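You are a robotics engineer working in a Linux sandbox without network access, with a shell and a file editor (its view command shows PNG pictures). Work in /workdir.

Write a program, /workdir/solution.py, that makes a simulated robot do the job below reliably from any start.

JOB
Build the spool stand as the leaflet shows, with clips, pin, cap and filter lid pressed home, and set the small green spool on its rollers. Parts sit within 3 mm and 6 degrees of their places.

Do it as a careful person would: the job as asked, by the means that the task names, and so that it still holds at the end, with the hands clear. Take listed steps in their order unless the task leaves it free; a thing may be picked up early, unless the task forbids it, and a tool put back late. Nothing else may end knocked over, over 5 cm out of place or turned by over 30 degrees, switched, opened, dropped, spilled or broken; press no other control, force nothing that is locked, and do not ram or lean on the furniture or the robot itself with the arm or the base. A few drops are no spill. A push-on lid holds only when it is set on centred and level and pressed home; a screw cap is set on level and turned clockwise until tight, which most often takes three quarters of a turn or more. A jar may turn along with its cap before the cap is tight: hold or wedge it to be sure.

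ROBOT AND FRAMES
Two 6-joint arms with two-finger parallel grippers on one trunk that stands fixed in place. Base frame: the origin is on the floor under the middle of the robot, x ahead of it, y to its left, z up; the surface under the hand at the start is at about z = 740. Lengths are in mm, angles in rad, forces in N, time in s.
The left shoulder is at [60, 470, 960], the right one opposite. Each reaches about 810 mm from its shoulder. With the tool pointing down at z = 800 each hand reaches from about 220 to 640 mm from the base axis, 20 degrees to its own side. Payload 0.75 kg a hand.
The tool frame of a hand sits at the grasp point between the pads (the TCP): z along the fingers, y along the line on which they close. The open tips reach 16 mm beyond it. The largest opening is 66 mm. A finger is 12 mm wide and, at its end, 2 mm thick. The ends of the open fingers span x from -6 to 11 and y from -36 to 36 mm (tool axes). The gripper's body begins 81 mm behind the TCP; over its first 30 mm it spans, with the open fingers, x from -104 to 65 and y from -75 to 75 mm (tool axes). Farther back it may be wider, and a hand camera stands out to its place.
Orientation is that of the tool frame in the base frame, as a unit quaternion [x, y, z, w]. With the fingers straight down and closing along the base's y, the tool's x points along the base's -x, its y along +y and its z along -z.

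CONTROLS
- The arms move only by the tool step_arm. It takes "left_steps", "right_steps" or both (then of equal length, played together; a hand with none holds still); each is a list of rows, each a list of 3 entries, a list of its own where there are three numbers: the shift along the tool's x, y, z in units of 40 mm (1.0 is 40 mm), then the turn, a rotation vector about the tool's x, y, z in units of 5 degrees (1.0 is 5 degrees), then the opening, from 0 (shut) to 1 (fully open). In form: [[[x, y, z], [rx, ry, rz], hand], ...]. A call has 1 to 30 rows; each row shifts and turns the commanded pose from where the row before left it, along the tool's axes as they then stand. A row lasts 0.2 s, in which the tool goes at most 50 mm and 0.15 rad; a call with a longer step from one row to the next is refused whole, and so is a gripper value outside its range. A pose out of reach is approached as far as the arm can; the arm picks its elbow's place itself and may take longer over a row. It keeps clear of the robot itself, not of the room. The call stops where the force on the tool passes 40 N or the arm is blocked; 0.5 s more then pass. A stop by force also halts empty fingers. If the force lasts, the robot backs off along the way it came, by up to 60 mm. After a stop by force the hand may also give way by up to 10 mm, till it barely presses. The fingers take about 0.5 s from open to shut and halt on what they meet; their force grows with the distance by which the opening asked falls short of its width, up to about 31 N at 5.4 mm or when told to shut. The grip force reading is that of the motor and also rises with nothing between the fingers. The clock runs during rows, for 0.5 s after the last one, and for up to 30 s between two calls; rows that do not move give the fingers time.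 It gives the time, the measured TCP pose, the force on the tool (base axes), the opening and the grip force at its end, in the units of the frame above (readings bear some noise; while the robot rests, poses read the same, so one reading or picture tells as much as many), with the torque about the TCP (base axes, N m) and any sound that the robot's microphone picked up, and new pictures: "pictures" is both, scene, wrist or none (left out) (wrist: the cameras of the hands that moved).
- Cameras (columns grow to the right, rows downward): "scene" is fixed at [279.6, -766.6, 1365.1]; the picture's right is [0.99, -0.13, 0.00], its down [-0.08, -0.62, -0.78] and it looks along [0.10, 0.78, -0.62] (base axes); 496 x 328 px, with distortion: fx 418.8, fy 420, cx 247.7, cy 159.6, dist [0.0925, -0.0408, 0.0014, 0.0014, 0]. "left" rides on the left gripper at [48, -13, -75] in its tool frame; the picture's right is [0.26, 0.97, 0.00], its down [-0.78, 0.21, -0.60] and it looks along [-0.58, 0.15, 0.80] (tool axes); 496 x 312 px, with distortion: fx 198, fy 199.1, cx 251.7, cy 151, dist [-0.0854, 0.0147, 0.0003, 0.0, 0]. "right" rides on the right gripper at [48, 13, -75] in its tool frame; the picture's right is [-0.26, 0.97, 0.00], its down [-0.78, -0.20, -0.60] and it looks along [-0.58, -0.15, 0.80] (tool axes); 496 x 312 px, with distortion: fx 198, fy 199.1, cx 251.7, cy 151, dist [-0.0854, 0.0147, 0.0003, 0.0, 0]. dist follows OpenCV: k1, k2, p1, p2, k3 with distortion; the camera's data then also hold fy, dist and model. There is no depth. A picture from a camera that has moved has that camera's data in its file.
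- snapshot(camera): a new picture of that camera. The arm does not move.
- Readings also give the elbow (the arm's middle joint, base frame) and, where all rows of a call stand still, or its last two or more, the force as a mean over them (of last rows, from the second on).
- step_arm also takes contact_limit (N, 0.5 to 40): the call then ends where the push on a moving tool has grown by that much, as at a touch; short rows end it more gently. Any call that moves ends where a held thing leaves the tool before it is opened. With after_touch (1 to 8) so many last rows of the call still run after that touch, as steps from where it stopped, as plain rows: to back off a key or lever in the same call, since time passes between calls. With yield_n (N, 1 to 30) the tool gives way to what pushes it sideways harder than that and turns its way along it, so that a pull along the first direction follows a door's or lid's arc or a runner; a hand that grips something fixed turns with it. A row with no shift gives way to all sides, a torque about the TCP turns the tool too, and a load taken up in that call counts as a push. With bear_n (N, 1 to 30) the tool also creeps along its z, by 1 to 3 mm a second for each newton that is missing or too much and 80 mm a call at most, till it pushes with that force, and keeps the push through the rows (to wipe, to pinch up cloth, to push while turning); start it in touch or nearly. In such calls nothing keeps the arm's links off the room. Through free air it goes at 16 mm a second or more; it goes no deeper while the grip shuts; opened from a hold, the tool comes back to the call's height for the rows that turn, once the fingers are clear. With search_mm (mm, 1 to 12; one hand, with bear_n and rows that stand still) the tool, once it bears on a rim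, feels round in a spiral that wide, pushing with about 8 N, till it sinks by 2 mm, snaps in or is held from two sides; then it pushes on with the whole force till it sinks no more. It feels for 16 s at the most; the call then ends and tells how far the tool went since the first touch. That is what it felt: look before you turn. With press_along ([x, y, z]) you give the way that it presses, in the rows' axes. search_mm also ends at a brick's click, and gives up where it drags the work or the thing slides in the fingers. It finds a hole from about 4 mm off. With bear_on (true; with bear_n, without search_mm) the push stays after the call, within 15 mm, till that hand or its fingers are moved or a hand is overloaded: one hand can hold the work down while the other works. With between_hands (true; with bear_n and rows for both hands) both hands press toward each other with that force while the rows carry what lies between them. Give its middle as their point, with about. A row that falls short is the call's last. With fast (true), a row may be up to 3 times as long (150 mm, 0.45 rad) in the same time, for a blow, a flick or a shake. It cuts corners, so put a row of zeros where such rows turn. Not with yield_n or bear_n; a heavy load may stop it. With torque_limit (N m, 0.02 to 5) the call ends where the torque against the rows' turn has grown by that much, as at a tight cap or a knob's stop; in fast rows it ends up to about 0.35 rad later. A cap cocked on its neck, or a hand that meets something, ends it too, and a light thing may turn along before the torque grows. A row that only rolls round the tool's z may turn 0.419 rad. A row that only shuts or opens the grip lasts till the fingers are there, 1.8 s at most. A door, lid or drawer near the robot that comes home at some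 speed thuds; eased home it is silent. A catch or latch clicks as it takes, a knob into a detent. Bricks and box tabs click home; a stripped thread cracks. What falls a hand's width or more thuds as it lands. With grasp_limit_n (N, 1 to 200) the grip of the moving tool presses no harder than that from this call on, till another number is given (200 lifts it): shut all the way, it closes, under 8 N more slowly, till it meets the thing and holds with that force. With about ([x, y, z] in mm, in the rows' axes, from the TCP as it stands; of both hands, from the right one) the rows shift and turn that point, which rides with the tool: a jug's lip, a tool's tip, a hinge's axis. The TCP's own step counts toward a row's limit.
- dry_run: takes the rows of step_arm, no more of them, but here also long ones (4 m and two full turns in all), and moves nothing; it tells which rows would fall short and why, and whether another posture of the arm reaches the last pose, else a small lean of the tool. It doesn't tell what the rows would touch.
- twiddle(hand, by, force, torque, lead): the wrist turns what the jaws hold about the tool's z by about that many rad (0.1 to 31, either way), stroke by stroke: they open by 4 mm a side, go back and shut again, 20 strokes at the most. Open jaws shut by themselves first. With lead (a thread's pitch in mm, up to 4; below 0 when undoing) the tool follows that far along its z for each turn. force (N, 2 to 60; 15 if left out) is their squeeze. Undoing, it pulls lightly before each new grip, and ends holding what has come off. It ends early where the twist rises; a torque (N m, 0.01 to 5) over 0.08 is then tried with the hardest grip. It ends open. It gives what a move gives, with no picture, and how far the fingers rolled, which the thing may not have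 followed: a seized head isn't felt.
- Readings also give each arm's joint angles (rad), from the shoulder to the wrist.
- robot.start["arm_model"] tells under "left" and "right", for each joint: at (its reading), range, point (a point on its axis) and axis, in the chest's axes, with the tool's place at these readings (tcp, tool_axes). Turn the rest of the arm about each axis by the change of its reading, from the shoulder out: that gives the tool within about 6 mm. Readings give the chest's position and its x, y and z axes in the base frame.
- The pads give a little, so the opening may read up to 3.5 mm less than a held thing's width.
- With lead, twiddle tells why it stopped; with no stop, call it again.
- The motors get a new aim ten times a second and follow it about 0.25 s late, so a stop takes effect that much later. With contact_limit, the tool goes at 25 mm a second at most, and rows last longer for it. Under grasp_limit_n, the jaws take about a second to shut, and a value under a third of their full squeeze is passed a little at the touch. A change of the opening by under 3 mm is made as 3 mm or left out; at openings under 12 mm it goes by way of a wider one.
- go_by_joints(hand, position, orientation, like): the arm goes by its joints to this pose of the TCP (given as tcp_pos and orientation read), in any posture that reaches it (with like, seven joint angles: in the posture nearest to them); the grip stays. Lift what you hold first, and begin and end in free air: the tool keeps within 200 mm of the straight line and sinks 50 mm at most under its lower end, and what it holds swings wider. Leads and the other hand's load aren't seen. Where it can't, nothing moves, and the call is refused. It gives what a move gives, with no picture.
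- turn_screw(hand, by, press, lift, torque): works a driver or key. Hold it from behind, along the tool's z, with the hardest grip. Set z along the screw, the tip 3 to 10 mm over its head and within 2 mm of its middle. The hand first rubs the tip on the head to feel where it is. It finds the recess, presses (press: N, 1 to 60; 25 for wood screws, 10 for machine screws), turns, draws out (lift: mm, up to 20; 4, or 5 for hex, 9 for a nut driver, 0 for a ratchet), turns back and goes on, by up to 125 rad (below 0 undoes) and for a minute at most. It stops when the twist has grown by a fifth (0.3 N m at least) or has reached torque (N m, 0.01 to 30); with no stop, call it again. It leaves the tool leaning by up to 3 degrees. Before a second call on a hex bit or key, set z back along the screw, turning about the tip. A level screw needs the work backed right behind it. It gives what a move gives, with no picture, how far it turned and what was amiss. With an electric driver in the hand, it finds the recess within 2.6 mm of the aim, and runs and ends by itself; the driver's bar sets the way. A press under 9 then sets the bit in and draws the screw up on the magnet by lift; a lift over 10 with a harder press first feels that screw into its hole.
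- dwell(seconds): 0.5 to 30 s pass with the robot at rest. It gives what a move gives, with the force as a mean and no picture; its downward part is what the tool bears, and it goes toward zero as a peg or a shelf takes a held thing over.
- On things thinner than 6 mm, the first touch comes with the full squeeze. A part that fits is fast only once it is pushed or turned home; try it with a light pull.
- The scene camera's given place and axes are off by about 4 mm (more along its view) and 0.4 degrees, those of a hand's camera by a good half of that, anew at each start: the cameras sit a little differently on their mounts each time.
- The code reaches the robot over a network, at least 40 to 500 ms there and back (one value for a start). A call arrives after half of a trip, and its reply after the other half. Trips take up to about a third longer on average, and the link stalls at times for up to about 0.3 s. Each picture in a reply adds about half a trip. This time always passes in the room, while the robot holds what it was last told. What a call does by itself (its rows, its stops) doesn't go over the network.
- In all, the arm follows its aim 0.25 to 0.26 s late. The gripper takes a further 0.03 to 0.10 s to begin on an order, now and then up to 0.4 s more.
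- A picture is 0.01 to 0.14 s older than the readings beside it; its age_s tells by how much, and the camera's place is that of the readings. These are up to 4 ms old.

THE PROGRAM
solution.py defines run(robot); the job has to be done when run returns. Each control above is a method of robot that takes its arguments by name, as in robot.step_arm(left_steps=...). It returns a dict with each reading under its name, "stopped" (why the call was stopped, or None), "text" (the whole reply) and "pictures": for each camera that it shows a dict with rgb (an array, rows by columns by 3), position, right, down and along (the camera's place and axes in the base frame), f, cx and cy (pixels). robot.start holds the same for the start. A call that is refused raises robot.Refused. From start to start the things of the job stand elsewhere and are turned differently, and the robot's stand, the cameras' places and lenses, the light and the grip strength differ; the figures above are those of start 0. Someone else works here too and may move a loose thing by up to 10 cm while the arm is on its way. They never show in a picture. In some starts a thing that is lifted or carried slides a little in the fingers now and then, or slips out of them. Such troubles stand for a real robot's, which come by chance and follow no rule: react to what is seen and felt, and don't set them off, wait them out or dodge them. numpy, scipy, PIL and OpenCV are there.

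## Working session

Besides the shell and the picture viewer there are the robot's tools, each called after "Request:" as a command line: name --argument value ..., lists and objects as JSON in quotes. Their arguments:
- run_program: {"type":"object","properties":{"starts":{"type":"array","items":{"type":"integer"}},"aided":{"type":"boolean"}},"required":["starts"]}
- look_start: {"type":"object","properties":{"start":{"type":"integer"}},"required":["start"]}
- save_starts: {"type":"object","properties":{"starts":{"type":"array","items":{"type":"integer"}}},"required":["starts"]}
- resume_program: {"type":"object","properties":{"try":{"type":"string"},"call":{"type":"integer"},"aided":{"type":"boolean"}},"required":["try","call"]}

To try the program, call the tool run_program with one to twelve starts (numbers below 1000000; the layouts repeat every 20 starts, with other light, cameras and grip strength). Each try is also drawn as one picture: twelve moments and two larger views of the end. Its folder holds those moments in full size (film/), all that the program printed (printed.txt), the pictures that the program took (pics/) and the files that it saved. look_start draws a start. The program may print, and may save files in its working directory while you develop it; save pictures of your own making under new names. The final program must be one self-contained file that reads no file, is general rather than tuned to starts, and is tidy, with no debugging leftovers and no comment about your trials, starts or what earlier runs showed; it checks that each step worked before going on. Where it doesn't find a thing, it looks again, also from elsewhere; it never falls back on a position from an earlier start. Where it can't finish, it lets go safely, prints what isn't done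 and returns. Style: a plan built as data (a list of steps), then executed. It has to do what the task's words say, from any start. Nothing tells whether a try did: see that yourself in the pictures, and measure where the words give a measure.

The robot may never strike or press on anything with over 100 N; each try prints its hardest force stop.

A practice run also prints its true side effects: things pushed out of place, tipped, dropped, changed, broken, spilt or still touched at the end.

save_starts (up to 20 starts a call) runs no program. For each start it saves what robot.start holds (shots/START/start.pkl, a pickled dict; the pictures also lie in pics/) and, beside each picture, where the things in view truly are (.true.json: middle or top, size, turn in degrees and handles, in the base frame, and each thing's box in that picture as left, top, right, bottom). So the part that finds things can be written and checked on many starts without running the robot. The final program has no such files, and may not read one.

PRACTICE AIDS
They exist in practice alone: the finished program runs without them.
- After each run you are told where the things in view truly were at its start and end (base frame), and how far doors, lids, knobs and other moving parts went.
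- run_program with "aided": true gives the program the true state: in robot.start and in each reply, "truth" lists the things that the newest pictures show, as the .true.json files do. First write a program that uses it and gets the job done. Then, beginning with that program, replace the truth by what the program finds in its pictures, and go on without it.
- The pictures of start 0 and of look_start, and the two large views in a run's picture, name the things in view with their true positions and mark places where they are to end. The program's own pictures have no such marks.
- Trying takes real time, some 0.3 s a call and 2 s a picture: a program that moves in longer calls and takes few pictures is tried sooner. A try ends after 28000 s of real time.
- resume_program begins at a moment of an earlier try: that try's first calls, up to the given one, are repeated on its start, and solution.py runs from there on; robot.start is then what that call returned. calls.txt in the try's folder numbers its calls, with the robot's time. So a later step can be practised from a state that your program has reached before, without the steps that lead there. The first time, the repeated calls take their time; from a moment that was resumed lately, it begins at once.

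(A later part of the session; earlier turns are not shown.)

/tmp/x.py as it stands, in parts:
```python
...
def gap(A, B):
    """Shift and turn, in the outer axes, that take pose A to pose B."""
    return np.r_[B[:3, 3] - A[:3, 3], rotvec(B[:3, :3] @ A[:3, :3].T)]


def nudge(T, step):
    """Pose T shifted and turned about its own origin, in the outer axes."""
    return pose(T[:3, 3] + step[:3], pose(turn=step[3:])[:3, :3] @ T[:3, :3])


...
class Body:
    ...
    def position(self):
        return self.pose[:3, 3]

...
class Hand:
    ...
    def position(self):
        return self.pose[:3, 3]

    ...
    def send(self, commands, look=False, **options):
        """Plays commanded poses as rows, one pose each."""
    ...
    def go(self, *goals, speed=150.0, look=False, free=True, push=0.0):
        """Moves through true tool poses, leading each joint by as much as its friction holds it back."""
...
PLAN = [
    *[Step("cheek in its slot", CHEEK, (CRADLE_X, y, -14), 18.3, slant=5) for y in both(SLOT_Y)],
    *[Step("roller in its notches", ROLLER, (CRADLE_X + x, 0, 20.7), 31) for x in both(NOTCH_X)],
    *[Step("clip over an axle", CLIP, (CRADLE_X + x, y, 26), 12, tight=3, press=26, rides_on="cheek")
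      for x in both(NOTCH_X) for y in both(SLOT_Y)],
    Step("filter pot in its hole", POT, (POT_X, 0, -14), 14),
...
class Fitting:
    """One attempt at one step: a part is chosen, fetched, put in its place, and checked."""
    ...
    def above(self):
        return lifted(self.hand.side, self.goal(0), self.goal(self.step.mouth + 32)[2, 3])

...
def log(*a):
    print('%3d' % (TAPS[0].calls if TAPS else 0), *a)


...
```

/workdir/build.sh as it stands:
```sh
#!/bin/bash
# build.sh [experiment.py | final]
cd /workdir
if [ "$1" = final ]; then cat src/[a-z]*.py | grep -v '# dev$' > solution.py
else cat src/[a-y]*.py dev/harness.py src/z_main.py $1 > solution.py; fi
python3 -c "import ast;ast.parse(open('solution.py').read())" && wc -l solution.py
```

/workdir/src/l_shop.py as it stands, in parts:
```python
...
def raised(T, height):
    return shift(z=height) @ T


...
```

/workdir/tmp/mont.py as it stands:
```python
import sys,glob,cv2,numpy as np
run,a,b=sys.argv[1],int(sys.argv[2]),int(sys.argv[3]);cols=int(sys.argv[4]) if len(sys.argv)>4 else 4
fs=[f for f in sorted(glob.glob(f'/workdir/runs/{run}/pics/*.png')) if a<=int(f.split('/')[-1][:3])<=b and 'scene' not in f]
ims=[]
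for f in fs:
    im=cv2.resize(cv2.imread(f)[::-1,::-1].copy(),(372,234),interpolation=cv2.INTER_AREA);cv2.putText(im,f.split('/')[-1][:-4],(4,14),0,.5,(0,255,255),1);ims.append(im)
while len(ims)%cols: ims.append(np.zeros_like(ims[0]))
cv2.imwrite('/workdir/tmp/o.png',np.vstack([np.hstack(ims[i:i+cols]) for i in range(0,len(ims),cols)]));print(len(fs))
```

View /workdir/tmp/o.png

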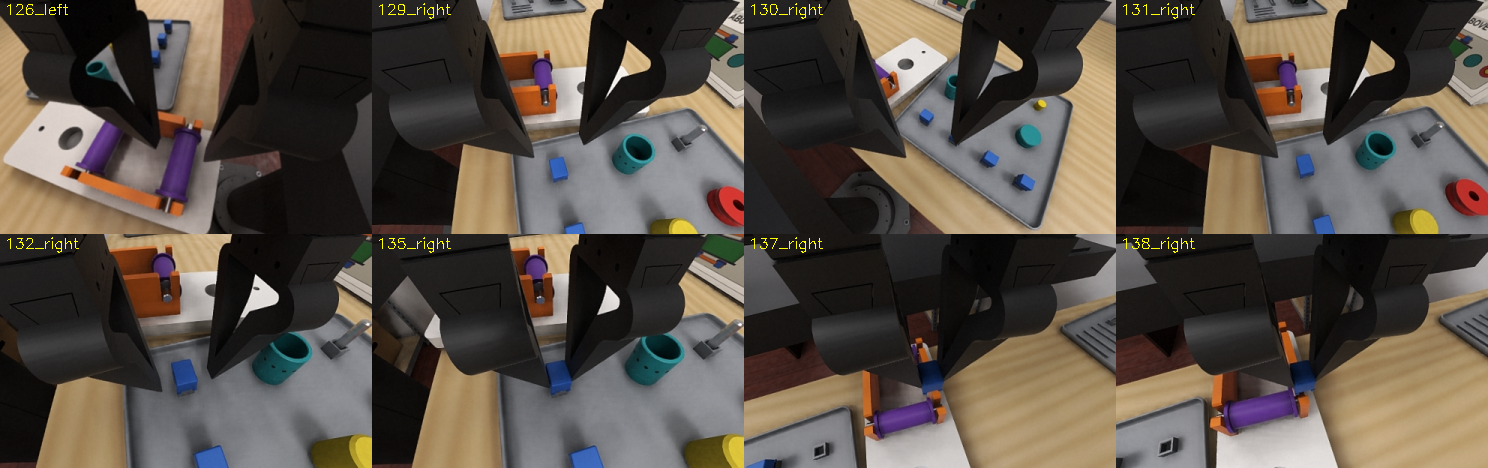

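```bash
cd /workdir && python3 tmp/mont.py 047_start445 322 360
```

```text
16
```

View /workdir/tmp/o.png

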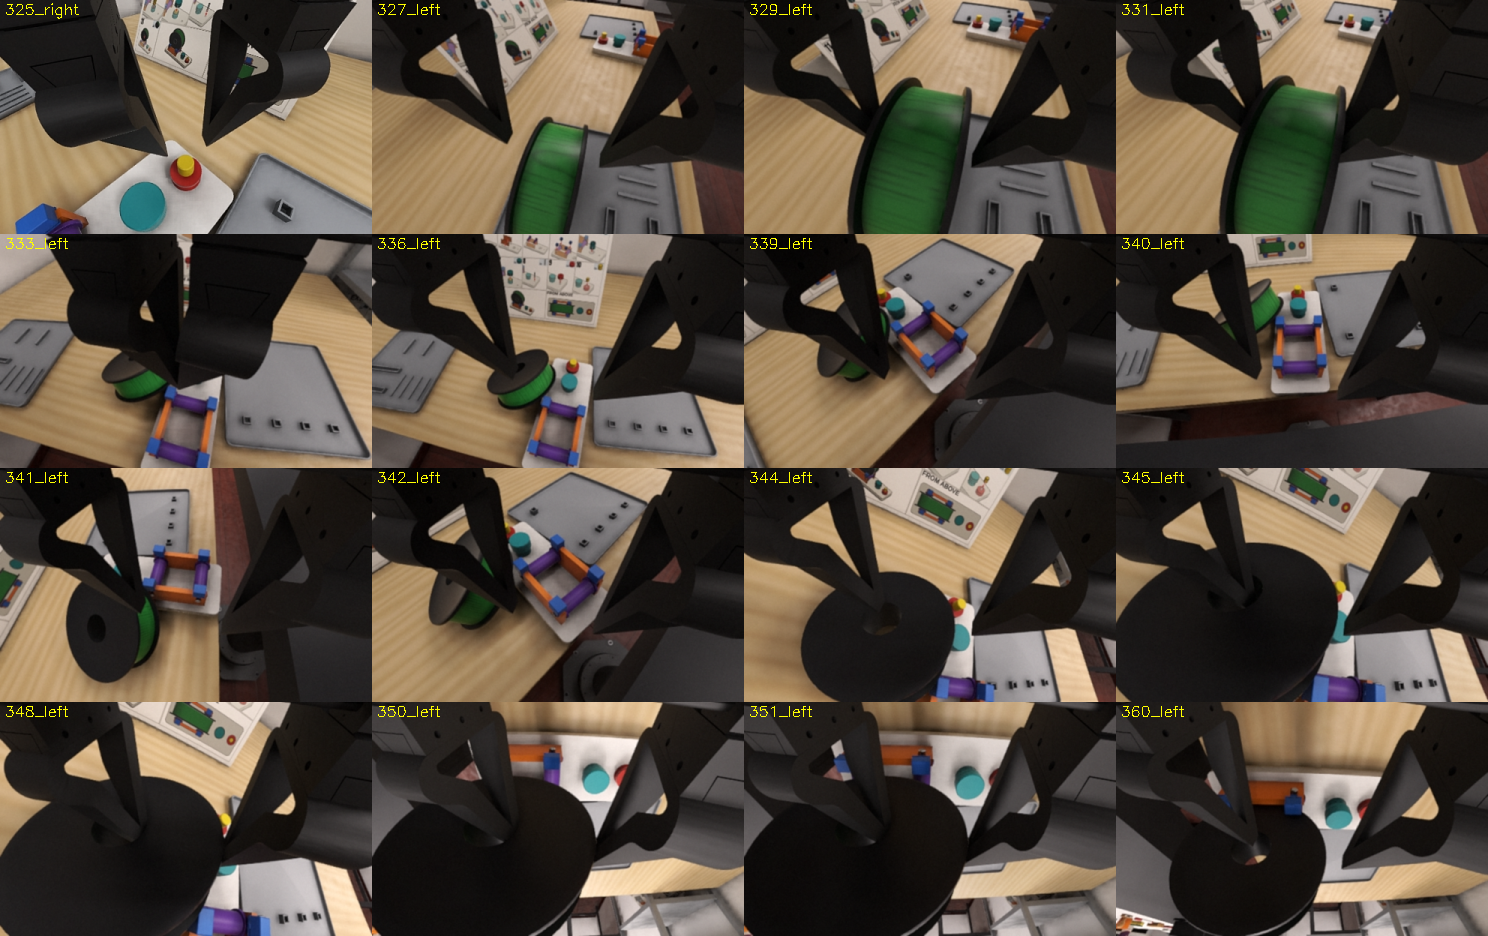

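```bash
cd /workdir && ls runs/047_start442/pics/*.png | sed 's/.*\///;s/.png//' | tr '\n' ' ' | cut -c1-900; python3 tmp/mont.py 047_start442 78 125 5
```

```text
000_left 000_right 000_scene 007_right 008_right 010_right 011_right 013_right 014_right 017_left 019_left 020_left 022_left 023_left 025_left 026_left 028_left 030_left 032_left 034_left 036_left 052_left 053_left 055_left 057_left 059_left 061_left 070_left 071_left 073_left 076_left 078_left 080_left 088_left 089_left 090_left 093_left 095_left 096_left 099_left 100_left 108_left 109_left 110_left 115_left 117_left 120_left 124_left 125_left 126_left 128_left 130_left 132_left 133_left 141_left 144_right 145_right 147_right 149_right 150_right 158_right 159_right 160_right 164_right 166_right 167_right 175_right 176_right 177_right 179_right 182_right 183_right 185_right 186_right 193_right 194_right 195_right 198_right 200_right 202_right 208_right 209_right 210_right 212_right 215_right 216_right 220_right 221_right 226_right 228_right 229_right 232_right 234_right 235_right 242_rig
18
```

View /workdir/tmp/o.png

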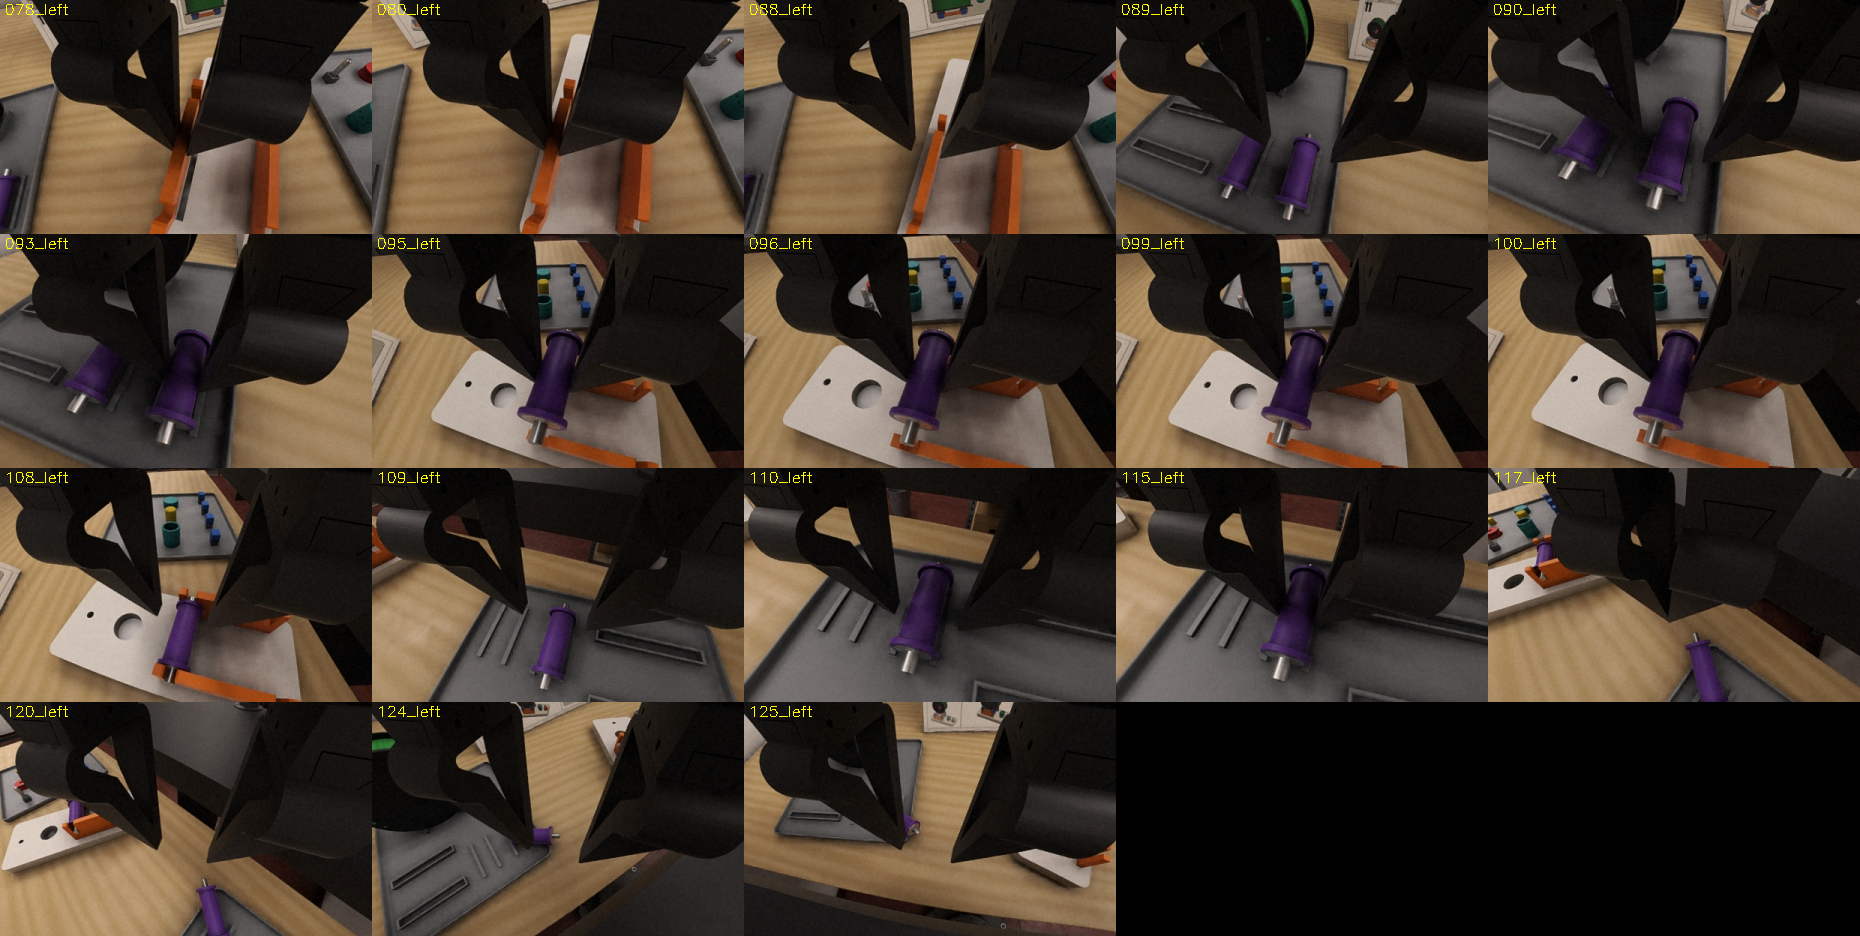

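```bash
cd /workdir && cat > dev/drop.py <<'EOF'


_bring, COUNT = Fitting.bring, Counter()


def _dropping(self):
    COUNT[self.part.kind] += 1
    if COUNT[self.part.kind] in DROPS.get(self.part.kind, ()):
        hand = self.hand
        a, b = raised(hand.pose, 50), self.above()
        share = np.random.default_rng(int(abs(hand.robot.start['left_tcp_pos'][0]) * 10 + self.body.position[0])).uniform(0.1, 0.7)
        hand.go(a, nudge(a, gap(a, b) * share * (1, 1, 1, 0, 0, 0)))
        hand.grip = 62; hand.send([hand.command] * 4); hand.grip = 0; hand.send([hand.command] * 5)
        log('DROPPED', self.part.kind, share)
    _bring(self)


Fitting.bring = _dropping
EOF
cat > tmp/d1.py <<'EOF'
DROPS = {"cheek": (1,)}
PLAN[:] = [s for s in PLAN if s.part.kind in ("cheek",)]
EOF
cat > tmp/fl.sh <<'EOF'
#!/bin/bash
for d in /workdir/runs/$1_*; do echo "## $d"; grep -v '^$' $d/printed.txt | sed -n '/DROPPED/,$p' | grep -E 'DROPPED|==|attempt|found|forget|Giving|built|left |Error|line ' | cut -c1-150; done
EOF
chmod +x tmp/fl.sh; ./build.sh "dev/drop.py tmp/d1.py"
```

```text
2336 solution.py
```

Request:
run_program --starts '[400,401,402,405,408,409]' --aided true

```text
start 400: the program ran to its end; ended at 285 s after 117 calls; force stops 0; side effects: none; picture: runs/048_start400/film.png
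truly, at the start (base frame, mm): spool stand base middle [432.0, 56.0, 750.0], turned 91.0 degrees; side cheek middle [369.0, 394.0, 770.0], turned -84.0 degrees; spool roller middle [399.0, 308.0, 758.0], turned -84.0 degrees; side cheek middle [429.0, 400.0, 770.0], turned -84.0 degrees; spool roller middle [405.0, 253.0, 758.0], turned -84.0 degrees; filter pot middle [434.0, -185.0, 761.0], turned -75.0 degrees; filter wad middle [452.0, -253.0, 759.0], turned -75.0 degrees; guide pulley middle [524.0, -234.0, 751.0], turned -75.0 degrees; small green spool middle [519.0, 357.0, 814.0], turned -84.0 degrees; axle clip middle [360.0, -199.0, 756.0], turned -75.0 degrees; axle clip middle [374.0, -252.0, 756.0], turned -75.0 degrees; axle clip middle [388.0, -305.0, 756.0], turned -75.0 degrees; axle clip middle [402.0, -358.0, 756.0], turned -75.0 degrees; filter lid middle [471.0, -325.0, 752.0], turned -75.0 degrees; pulley pin middle [507.0, -166.0, 764.0], turned -75.0 degrees; pin cap middle [543.0, -306.0, 751.0], turned -75.0 degrees
truly, at the end (base frame, mm): spool stand base middle [411.0, -21.0, 750.0], turned -25.0 degrees; side cheek middle [383.0, 30.0, 772.0], turned -25.0 degrees; spool roller middle [399.0, 308.0, 758.0], turned -84.0 degrees; side cheek middle [354.0, -31.0, 772.0], turned -25.0 degrees; spool roller middle [405.0, 253.0, 758.0], turned -84.0 degrees; filter pot middle [434.0, -185.0, 761.0], turned -75.0 degrees; guide pulley middle [524.0, -234.0, 751.0], turned -75.0 degrees; small green spool middle [519.0, 357.0, 814.0], turned -84.0 degrees; axle clip middle [360.0, -199.0, 756.0], turned -75.0 degrees; axle clip middle [374.0, -252.0, 756.0], turned -75.0 degrees; axle clip middle [388.0, -305.0, 756.0], turned -75.0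 degrees; axle clip middle [402.0, -358.0, 756.0], turned -75.0 degrees; filter lid middle [471.0, -325.0, 752.0], turned -75.0 degrees; pin cap middle [543.0, -306.0, 751.0], turned -75.0 degrees; spool stand parts tray middle [460.0, 349.0, 746.0], turned -84.0 degrees; spool stand fittings tray middle [459.0, -261.0, 748.0], turned -75.0 degrees

start 401: the program ran to its end; ended at 193 s after 81 calls; force stops 0; side effects: none; picture: runs/048_start401/film.png
truly, at the start (base frame, mm): spool stand base middle [476.0, 100.0, 750.0], turned -74.0 degrees; side cheek middle [331.0, 474.0, 770.0], turned -85.0 degrees; spool roller middle [359.0, 387.0, 758.0], turned -85.0 degrees; side cheek middle [391.0, 479.0, 770.0], turned -85.0 degrees; spool roller middle [364.0, 332.0, 758.0], turned -85.0 degrees; filter pot middle [389.0, -148.0, 761.0], turned -75.0 degrees; filter wad middle [407.0, -215.0, 759.0], turned -75.0 degrees; guide pulley middle [480.0, -195.0, 751.0], turned -75.0 degrees; small green spool middle [481.0, 434.0, 814.0], turned -85.0 degrees; axle clip middle [315.0, -163.0, 756.0], turned -75.0 degrees; axle clip middle [330.0, -216.0, 756.0], turned -75.0 degrees; axle clip middle [344.0, -269.0, 756.0], turned -75.0 degrees; axle clip middle [359.0, -322.0, 756.0], turned -75.0 degrees; filter lid middle [427.0, -287.0, 752.0], turned -75.0 degrees; pulley pin middle [461.0, -128.0, 764.0], turned -75.0 degrees; pin cap middle [500.0, -267.0, 751.0], turned -75.0 degrees
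truly, at the end (base frame, mm): spool stand base middle [364.0, 27.0, 750.0], turned -33.0 degrees; side cheek middle [306.0, 24.0, 772.0], turned -34.0 degrees; spool roller middle [359.0, 387.0, 758.0], turned -85.0 degrees; side cheek middle [343.0, 81.0, 772.0], turned 146.0 degrees; spool roller middle [364.0, 332.0, 758.0], turned -85.0 degrees; filter pot middle [389.0, -148.0, 761.0], turned -75.0 degrees; filter wad middle [407.0, -215.0, 759.0], turned -75.0 degrees; guide pulley middle [480.0, -195.0, 751.0], turned -75.0 degrees; small green spool middle [481.0, 434.0, 814.0], turned -85.0 degrees; axle clip middle [315.0, -163.0, 756.0], turned -75.0 degrees; axle clip middle [330.0, -216.0, 756.0], turned -75.0 degrees; axle clip middle [344.0, -269.0, 756.0], turned -75.0 degrees; axle clip middle [359.0, -322.0, 756.0], turned -75.0 degrees; filter lid middle [427.0, -287.0, 752.0], turned -75.0 degrees; pulley pin middle [461.0, -128.0, 764.0], turned -75.0 degrees; pin cap middle [500.0, -267.0, 751.0], turned -75.0 degrees

start 402: the program ran to its end; ended at 265 s after 115 calls; force stops 0; side effects: none; picture: runs/048_start402/film.png
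truly, at the start (base frame, mm): spool stand base middle [427.0, 53.0, 750.0], turned 108.0 degrees; side cheek middle [290.0, 416.0, 770.0], turned -85.0 degrees; spool roller middle [317.0, 329.0, 758.0], turned -85.0 degrees; side cheek middle [350.0, 421.0, 770.0], turned -85.0 degrees; spool roller middle [322.0, 274.0, 758.0], turned -85.0 degrees; filter pot middle [350.0, -186.0, 761.0], turned -94.0 degrees; filter wad middle [345.0, -256.0, 759.0], turned -94.0 degrees; guide pulley middle [420.0, -261.0, 751.0], turned -94.0 degrees; small green spool middle [439.0, 375.0, 814.0], turned -85.0 degrees; axle clip middle [275.0, -177.0, 756.0], turned -94.0 degrees; axle clip middle [272.0, -231.0, 756.0], turned -94.0 degrees; axle clip middle [268.0, -286.0, 756.0], turned -94.0 degrees; axle clip middle [265.0, -341.0, 756.0], turned -94.0 degrees; filter lid middle [341.0, -331.0, 752.0], turned -94.0 degrees; pulley pin middle [425.0, -191.0, 764.0], turned -94.0 degrees; pin cap middle [415.0, -336.0, 751.0], turned -94.0 degrees
truly, at the end (base frame, mm): spool stand base middle [334.0, 4.0, 750.0], turned -17.0 degrees; side cheek middle [299.0, 50.0, 772.0], turned -17.0 degrees; spool roller middle [317.0, 329.0, 758.0], turned -85.0 degrees; side cheek middle [279.0, -15.0, 772.0], turned 163.0 degrees; spool roller middle [321.0, 274.0, 758.0], turned -85.0 degrees; filter pot middle [350.0, -186.0, 761.0], turned -94.0 degrees; filter wad middle [345.0, -256.0, 759.0], turned -94.0 degrees; guide pulley middle [420.0, -261.0, 751.0], turned -94.0 degrees; small green spool middle [439.0, 375.0, 814.0], turned -85.0 degrees; axle clip middle [275.0, -177.0, 756.0], turned -94.0 degrees; axle clip middle [272.0, -231.0, 756.0], turned -94.0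 degrees; axle clip middle [268.0, -286.0, 756.0], turned -94.0 degrees; axle clip middle [265.0, -341.0, 756.0], turned -94.0 degrees; filter lid middle [341.0, -331.0, 752.0], turned -94.0 degrees; pulley pin middle [425.0, -191.0, 764.0], turned -94.0 degrees; pin cap middle [415.0, -336.0, 751.0], turned -94.0 degrees

start 405: the program ran to its end; ended at 447 s after 169 calls; force stops 1, the hardest at 40 N; side effects: none; picture: runs/048_start405/film.png
truly, at the start (base frame, mm): spool stand base middle [409.0, 137.0, 750.0], turned -95.0 degrees; side cheek middle [311.0, 520.0, 770.0], turned -86.0 degrees; spool roller middle [337.0, 432.0, 758.0], turned -86.0 degrees; side cheek middle [371.0, 524.0, 770.0], turned -86.0 degrees; spool roller middle [341.0, 378.0, 758.0], turned -86.0 degrees; filter pot middle [420.0, -88.0, 761.0], turned -87.0 degrees; filter wad middle [424.0, -158.0, 759.0], turned -87.0 degrees; guide pulley middle [498.0, -154.0, 751.0], turned -87.0 degrees; small green spool middle [460.0, 476.0, 814.0], turned -86.0 degrees; axle clip middle [345.0, -87.0, 756.0], turned -87.0 degrees; axle clip middle [348.0, -142.0, 756.0], turned -87.0 degrees; axle clip middle [350.0, -197.0, 756.0], turned -87.0 degrees; axle clip middle [353.0, -252.0, 756.0], turned -87.0 degrees; filter lid middle [427.0, -233.0, 752.0], turned -87.0 degrees; pulley pin middle [495.0, -84.0, 764.0], turned -87.0 degrees; pin cap middle [502.0, -229.0, 751.0], turned -87.0 degrees
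truly, at the end (base frame, mm): spool stand base middle [359.0, 7.0, 750.0], turned -3.0 degrees; side cheek middle [314.0, 43.0, 772.0], turned 177.0 degrees; spool roller middle [333.0, 433.0, 758.0], turned -85.0 degrees; side cheek middle [310.0, -25.0, 772.0], turned 177.0 degrees; spool roller middle [343.0, 379.0, 758.0], turned -86.0 degrees; filter pot middle [420.0, -95.0, 761.0], turned -88.0 degrees; filter wad middle [422.0, -165.0, 759.0], turned -88.0 degrees; guide pulley middle [497.0, -162.0, 751.0], turned -88.0 degrees; small green spool middle [470.0, 480.0, 814.0], turned -82.0 degrees; axle clip middle [345.0, -94.0, 756.0], turned -88.0 degrees; axle clip middle [347.0, -149.0, 756.0], turned -88.0 degrees; axle clip middle [349.0, -203.0, 756.0], turned -88.0 degrees; axle clip middle [351.0, -258.0, 756.0], turned -88.0 degrees; filter lid middle [425.0, -240.0, 752.0], turned -88.0 degrees; pulley pin middle [494.0, -93.0, 764.0], turned -88.0 degrees; pin cap middle [500.0, -237.0, 751.0], turned -88.0 degrees

start 408: the program ran to its end; ended at 277 s after 109 calls; force stops 0; side effects: none; picture: runs/048_start408/film.png
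truly, at the start (base frame, mm): spool stand base middle [447.0, 13.0, 750.0], turned 153.0 degrees; side cheek middle [361.0, 335.0, 770.0], turned -80.0 degrees; spool roller middle [396.0, 251.0, 758.0], turned -80.0 degrees; side cheek middle [420.0, 346.0, 770.0], turned -80.0 degrees; spool roller middle [406.0, 197.0, 758.0], turned -80.0 degrees; filter pot middle [433.0, -193.0, 761.0], turned -82.0 degrees; filter wad middle [442.0, -263.0, 759.0], turned -82.0 degrees; guide pulley middle [517.0, -253.0, 751.0], turned -82.0 degrees; small green spool middle [513.0, 309.0, 814.0], turned -80.0 degrees; axle clip middle [358.0, -198.0, 756.0], turned -82.0 degrees; axle clip middle [365.0, -253.0, 756.0], turned -82.0 degrees; axle clip middle [373.0, -307.0, 756.0], turned -82.0 degrees; axle clip middle [380.0, -362.0, 756.0], turned -82.0 degrees; filter lid middle [452.0, -337.0, 752.0], turned -82.0 degrees; pulley pin middle [507.0, -183.0, 764.0], turned -82.0 degrees; pin cap middle [527.0, -327.0, 751.0], turned -82.0 degrees
truly, at the end (base frame, mm): spool stand base middle [427.0, -20.0, 750.0], turned -35.0 degrees; side cheek middle [408.0, 35.0, 772.0], turned -35.0 degrees; spool roller middle [396.0, 251.0, 758.0], turned -80.0 degrees; side cheek middle [369.0, -20.0, 772.0], turned -35.0 degrees; spool roller middle [406.0, 197.0, 758.0], turned -80.0 degrees; filter pot middle [433.0, -193.0, 761.0], turned -82.0 degrees; filter wad middle [442.0, -263.0, 759.0], turned -82.0 degrees; guide pulley middle [517.0, -253.0, 751.0], turned -82.0 degrees; small green spool middle [513.0, 309.0, 814.0], turned -80.0 degrees; axle clip middle [358.0, -198.0, 756.0], turned -82.0 degrees; axle clip middle [365.0, -253.0, 756.0], turned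 -82.0 degrees; axle clip middle [373.0, -307.0, 756.0], turned -82.0 degrees; axle clip middle [380.0, -362.0, 756.0], turned -82.0 degrees; filter lid middle [452.0, -337.0, 752.0], turned -82.0 degrees; pulley pin middle [507.0, -183.0, 764.0], turned -82.0 degrees; pin cap middle [527.0, -327.0, 751.0], turned -82.0 degrees

start 409: the program ran to its end; ended at 398 s after 137 calls; force stops 0; side effects: none; picture: runs/048_start409/film.png
truly, at the start (base frame, mm): spool stand base middle [422.0, 25.0, 750.0], turned 23.0 degrees; side cheek middle [312.0, 371.0, 770.0], turned -88.0 degrees; spool roller middle [334.0, 282.0, 758.0], turned -88.0 degrees; side cheek middle [372.0, 372.0, 770.0], turned -88.0 degrees; spool roller middle [336.0, 227.0, 758.0], turned -88.0 degrees; filter pot middle [395.0, -166.0, 761.0], turned -92.0 degrees; filter wad middle [393.0, -236.0, 759.0], turned -92.0 degrees; guide pulley middle [468.0, -239.0, 751.0], turned -92.0 degrees; small green spool middle [458.0, 321.0, 814.0], turned -88.0 degrees; axle clip middle [320.0, -159.0, 756.0], turned -92.0 degrees; axle clip middle [318.0, -214.0, 756.0], turned -92.0 degrees; axle clip middle [317.0, -269.0, 756.0], turned -92.0 degrees; axle clip middle [315.0, -324.0, 756.0], turned -92.0 degrees; filter lid middle [390.0, -311.0, 752.0], turned -92.0 degrees; pulley pin middle [470.0, -169.0, 764.0], turned -92.0 degrees; pin cap middle [465.0, -314.0, 751.0], turned -92.0 degrees
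truly, at the end (base frame, mm): spool stand base middle [380.0, -19.0, 750.0], turned -22.0 degrees; side cheek middle [349.0, 31.0, 772.0], turned -22.0 degrees; spool roller middle [347.0, 283.0, 758.0], turned -90.0 degrees; side cheek middle [323.0, -32.0, 772.0], turned -22.0 degrees; spool roller middle [348.0, 230.0, 758.0], turned -90.0 degrees; filter pot middle [395.0, -166.0, 761.0], turned -92.0 degrees; filter wad middle [393.0, -236.0, 759.0], turned -92.0 degrees; small green spool middle [473.0, 320.0, 814.0], turned -90.0 degrees; axle clip middle [320.0, -159.0, 756.0], turned -92.0 degrees; axle clip middle [318.0, -214.0, 756.0], turned -92.0 degrees; axle clip middle [317.0, -269.0, 756.0], turned -92.0 degrees; axle clip middle [315.0, -324.0, 756.0], turned -92.0 degrees; filter lid middle [390.0, -311.0, 752.0], turned -92.0 degrees; pulley pin middle [470.0, -169.0, 764.0], turned -92.0 degrees; pin cap middle [465.0, -314.0, 751.0], turned -92.0 degrees; spool stand parts tray middle [414.0, 319.0, 746.0], turned -90.0 degrees
```

```bash
cd /workdir && ./build.sh final && cmp solution.py old/final_047.py && tmp/fl.sh 048 | cut -c1-110 | grep -v found | head -70; grep -n -i 'stopped' runs/048_start405/printed.txt | cut -c1-250 | head
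```

```text
2124 solution.py
## /workdir/runs/048_start400
 43 DROPPED cheek 0.2805725550408716
 47 forget cheek [354.3 -28.7 794.5]
cheek in its slot, attempt 2: the part is not in the fingers
 52 == cheek in its slot left price 11 lean 10/10
 71 left True 0.94 [0.6 -0.3 -0.8 | 0.2 -0.3 0.1] 
 71 == cheek in its slot left price 105 lean 9/10*
 96 == cheek in its slot left price 36 lean 55/35*
115 left True 0.95 [0.1 0.2 -0.4 | 0.4 -0.2 0.2] 
The spool stand is built and the spool is on its rollers.
## /workdir/runs/048_start401
 39 DROPPED cheek 0.6520812594942709
 43 forget cheek [305.   19.8 795.8]
cheek in its slot, attempt 1: the part is not in the fingers
 45 == cheek in its slot left price 2 lean 1/0
 60 left True 0.93 [0.2 -0.2 -1.1 | -0.1 -0.4 -0.1] 
 60 == cheek in its slot left price 7 lean 10/10
 79 left True 0.86 [-0.5 0.8 -1.3 | 0.9 0.2 -0.2] 
The spool stand is built and the spool is on its rollers.
## /workdir/runs/048_start402
 47 DROPPED cheek 0.3462381317966605
 51 forget cheek [286.6 -17.4 794.5]
cheek in its slot, attempt 1: the part is not in the fingers
 60 == cheek in its slot left price 9 lean 10/10
 77 left True 0.59 [-0.5 -0.0 -1.2 | 0.4 0.9 0.2] 
 77 == cheek in its slot left price 44 lean 10/10*
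cheek in its slot, attempt 1: the part is not as it was
 79 == cheek in its slot left price 44 lean 11/10*
 98 == cheek in its slot left price 46 lean 45/45*
113 left True 0.97 [-0.2 0.5 0.1 | 0.7 0.1 0.1] 
The spool stand is built and the spool is on its rollers.
## /workdir/runs/048_start405
 40 DROPPED cheek 0.18356685864956357
 44 forget cheek [314.7 -26.7 795.6]
cheek in its slot, attempt 1: the part is not in the fingers
 64 == cheek in its slot left price 10 lean 10/10
cheek in its slot, attempt 2: the part is not as it was
 66 == cheek in its slot left price 13 lean 10/10
cheek in its slot, attempt 3: the part is not as it was
 71 == cheek in its slot left price 35 lean 6/0*
 79 forget cheek [395.2 439.3 779.4]
cheek in its slot, attempt 4: the part is not in the fingers
 82 == cheek in its slot left price 35 lean 4/0*
 88 forget cheek [425.7 526.3 752.4]
cheek in its slot, attempt 5: the fingers do not get round the part
 92 == cheek in its slot left price 65 lean 2/0*
cheek in its slot, attempt 6: the part is not as it was
 94 == cheek in its slot left price 101 lean 8/10*
114 == cheek in its slot left price 37 lean 56/35*
130 left True 0.95 [0.2 0.8 -0.8 | 1.2 -0.4 0.1] 
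130 == cheek in its slot left price 180 lean 18/20*
151 == cheek in its slot left price 50 lean 34/55*
167 left True 0.96 [0.0 0.9 0.4 | 0.7 0.0 -0.0] 
The spool stand is built and the spool is on its rollers.
## /workdir/runs/048_start408
 68 DROPPED cheek 0.43966897090314516
 72 forget cheek [376.8 -18.6 794.1]
cheek in its slot, attempt 1: the part is not in the fingers
 74 == cheek in its slot left price 8 lean 11/10
 89 left True 0.82 [-0.1 0.1 -0.8 | 0.1 0.4 -0.1] 
 89 == cheek in its slot left price 7 lean 1/0
107 left True 0.88 [-0.3 0.2 -0.9 | -0.0 -0.0 0.1] 
The spool stand is built and the spool is on its rollers.
## /workdir/runs/048_start409
 43 DROPPED cheek 0.22184188802812116
 47 forget cheek [323.8 -31.6 792.5]
cheek in its slot, attempt 1: the part is not in the fingers
 63 == cheek in its slot left price 9 lean 10/10
 79 left True 0.87 [0.3 -0.4 -1.3 | -0.3 -0.3 -0.1] 
 79 == cheek in its slot left price 39 lean 3/10*
```

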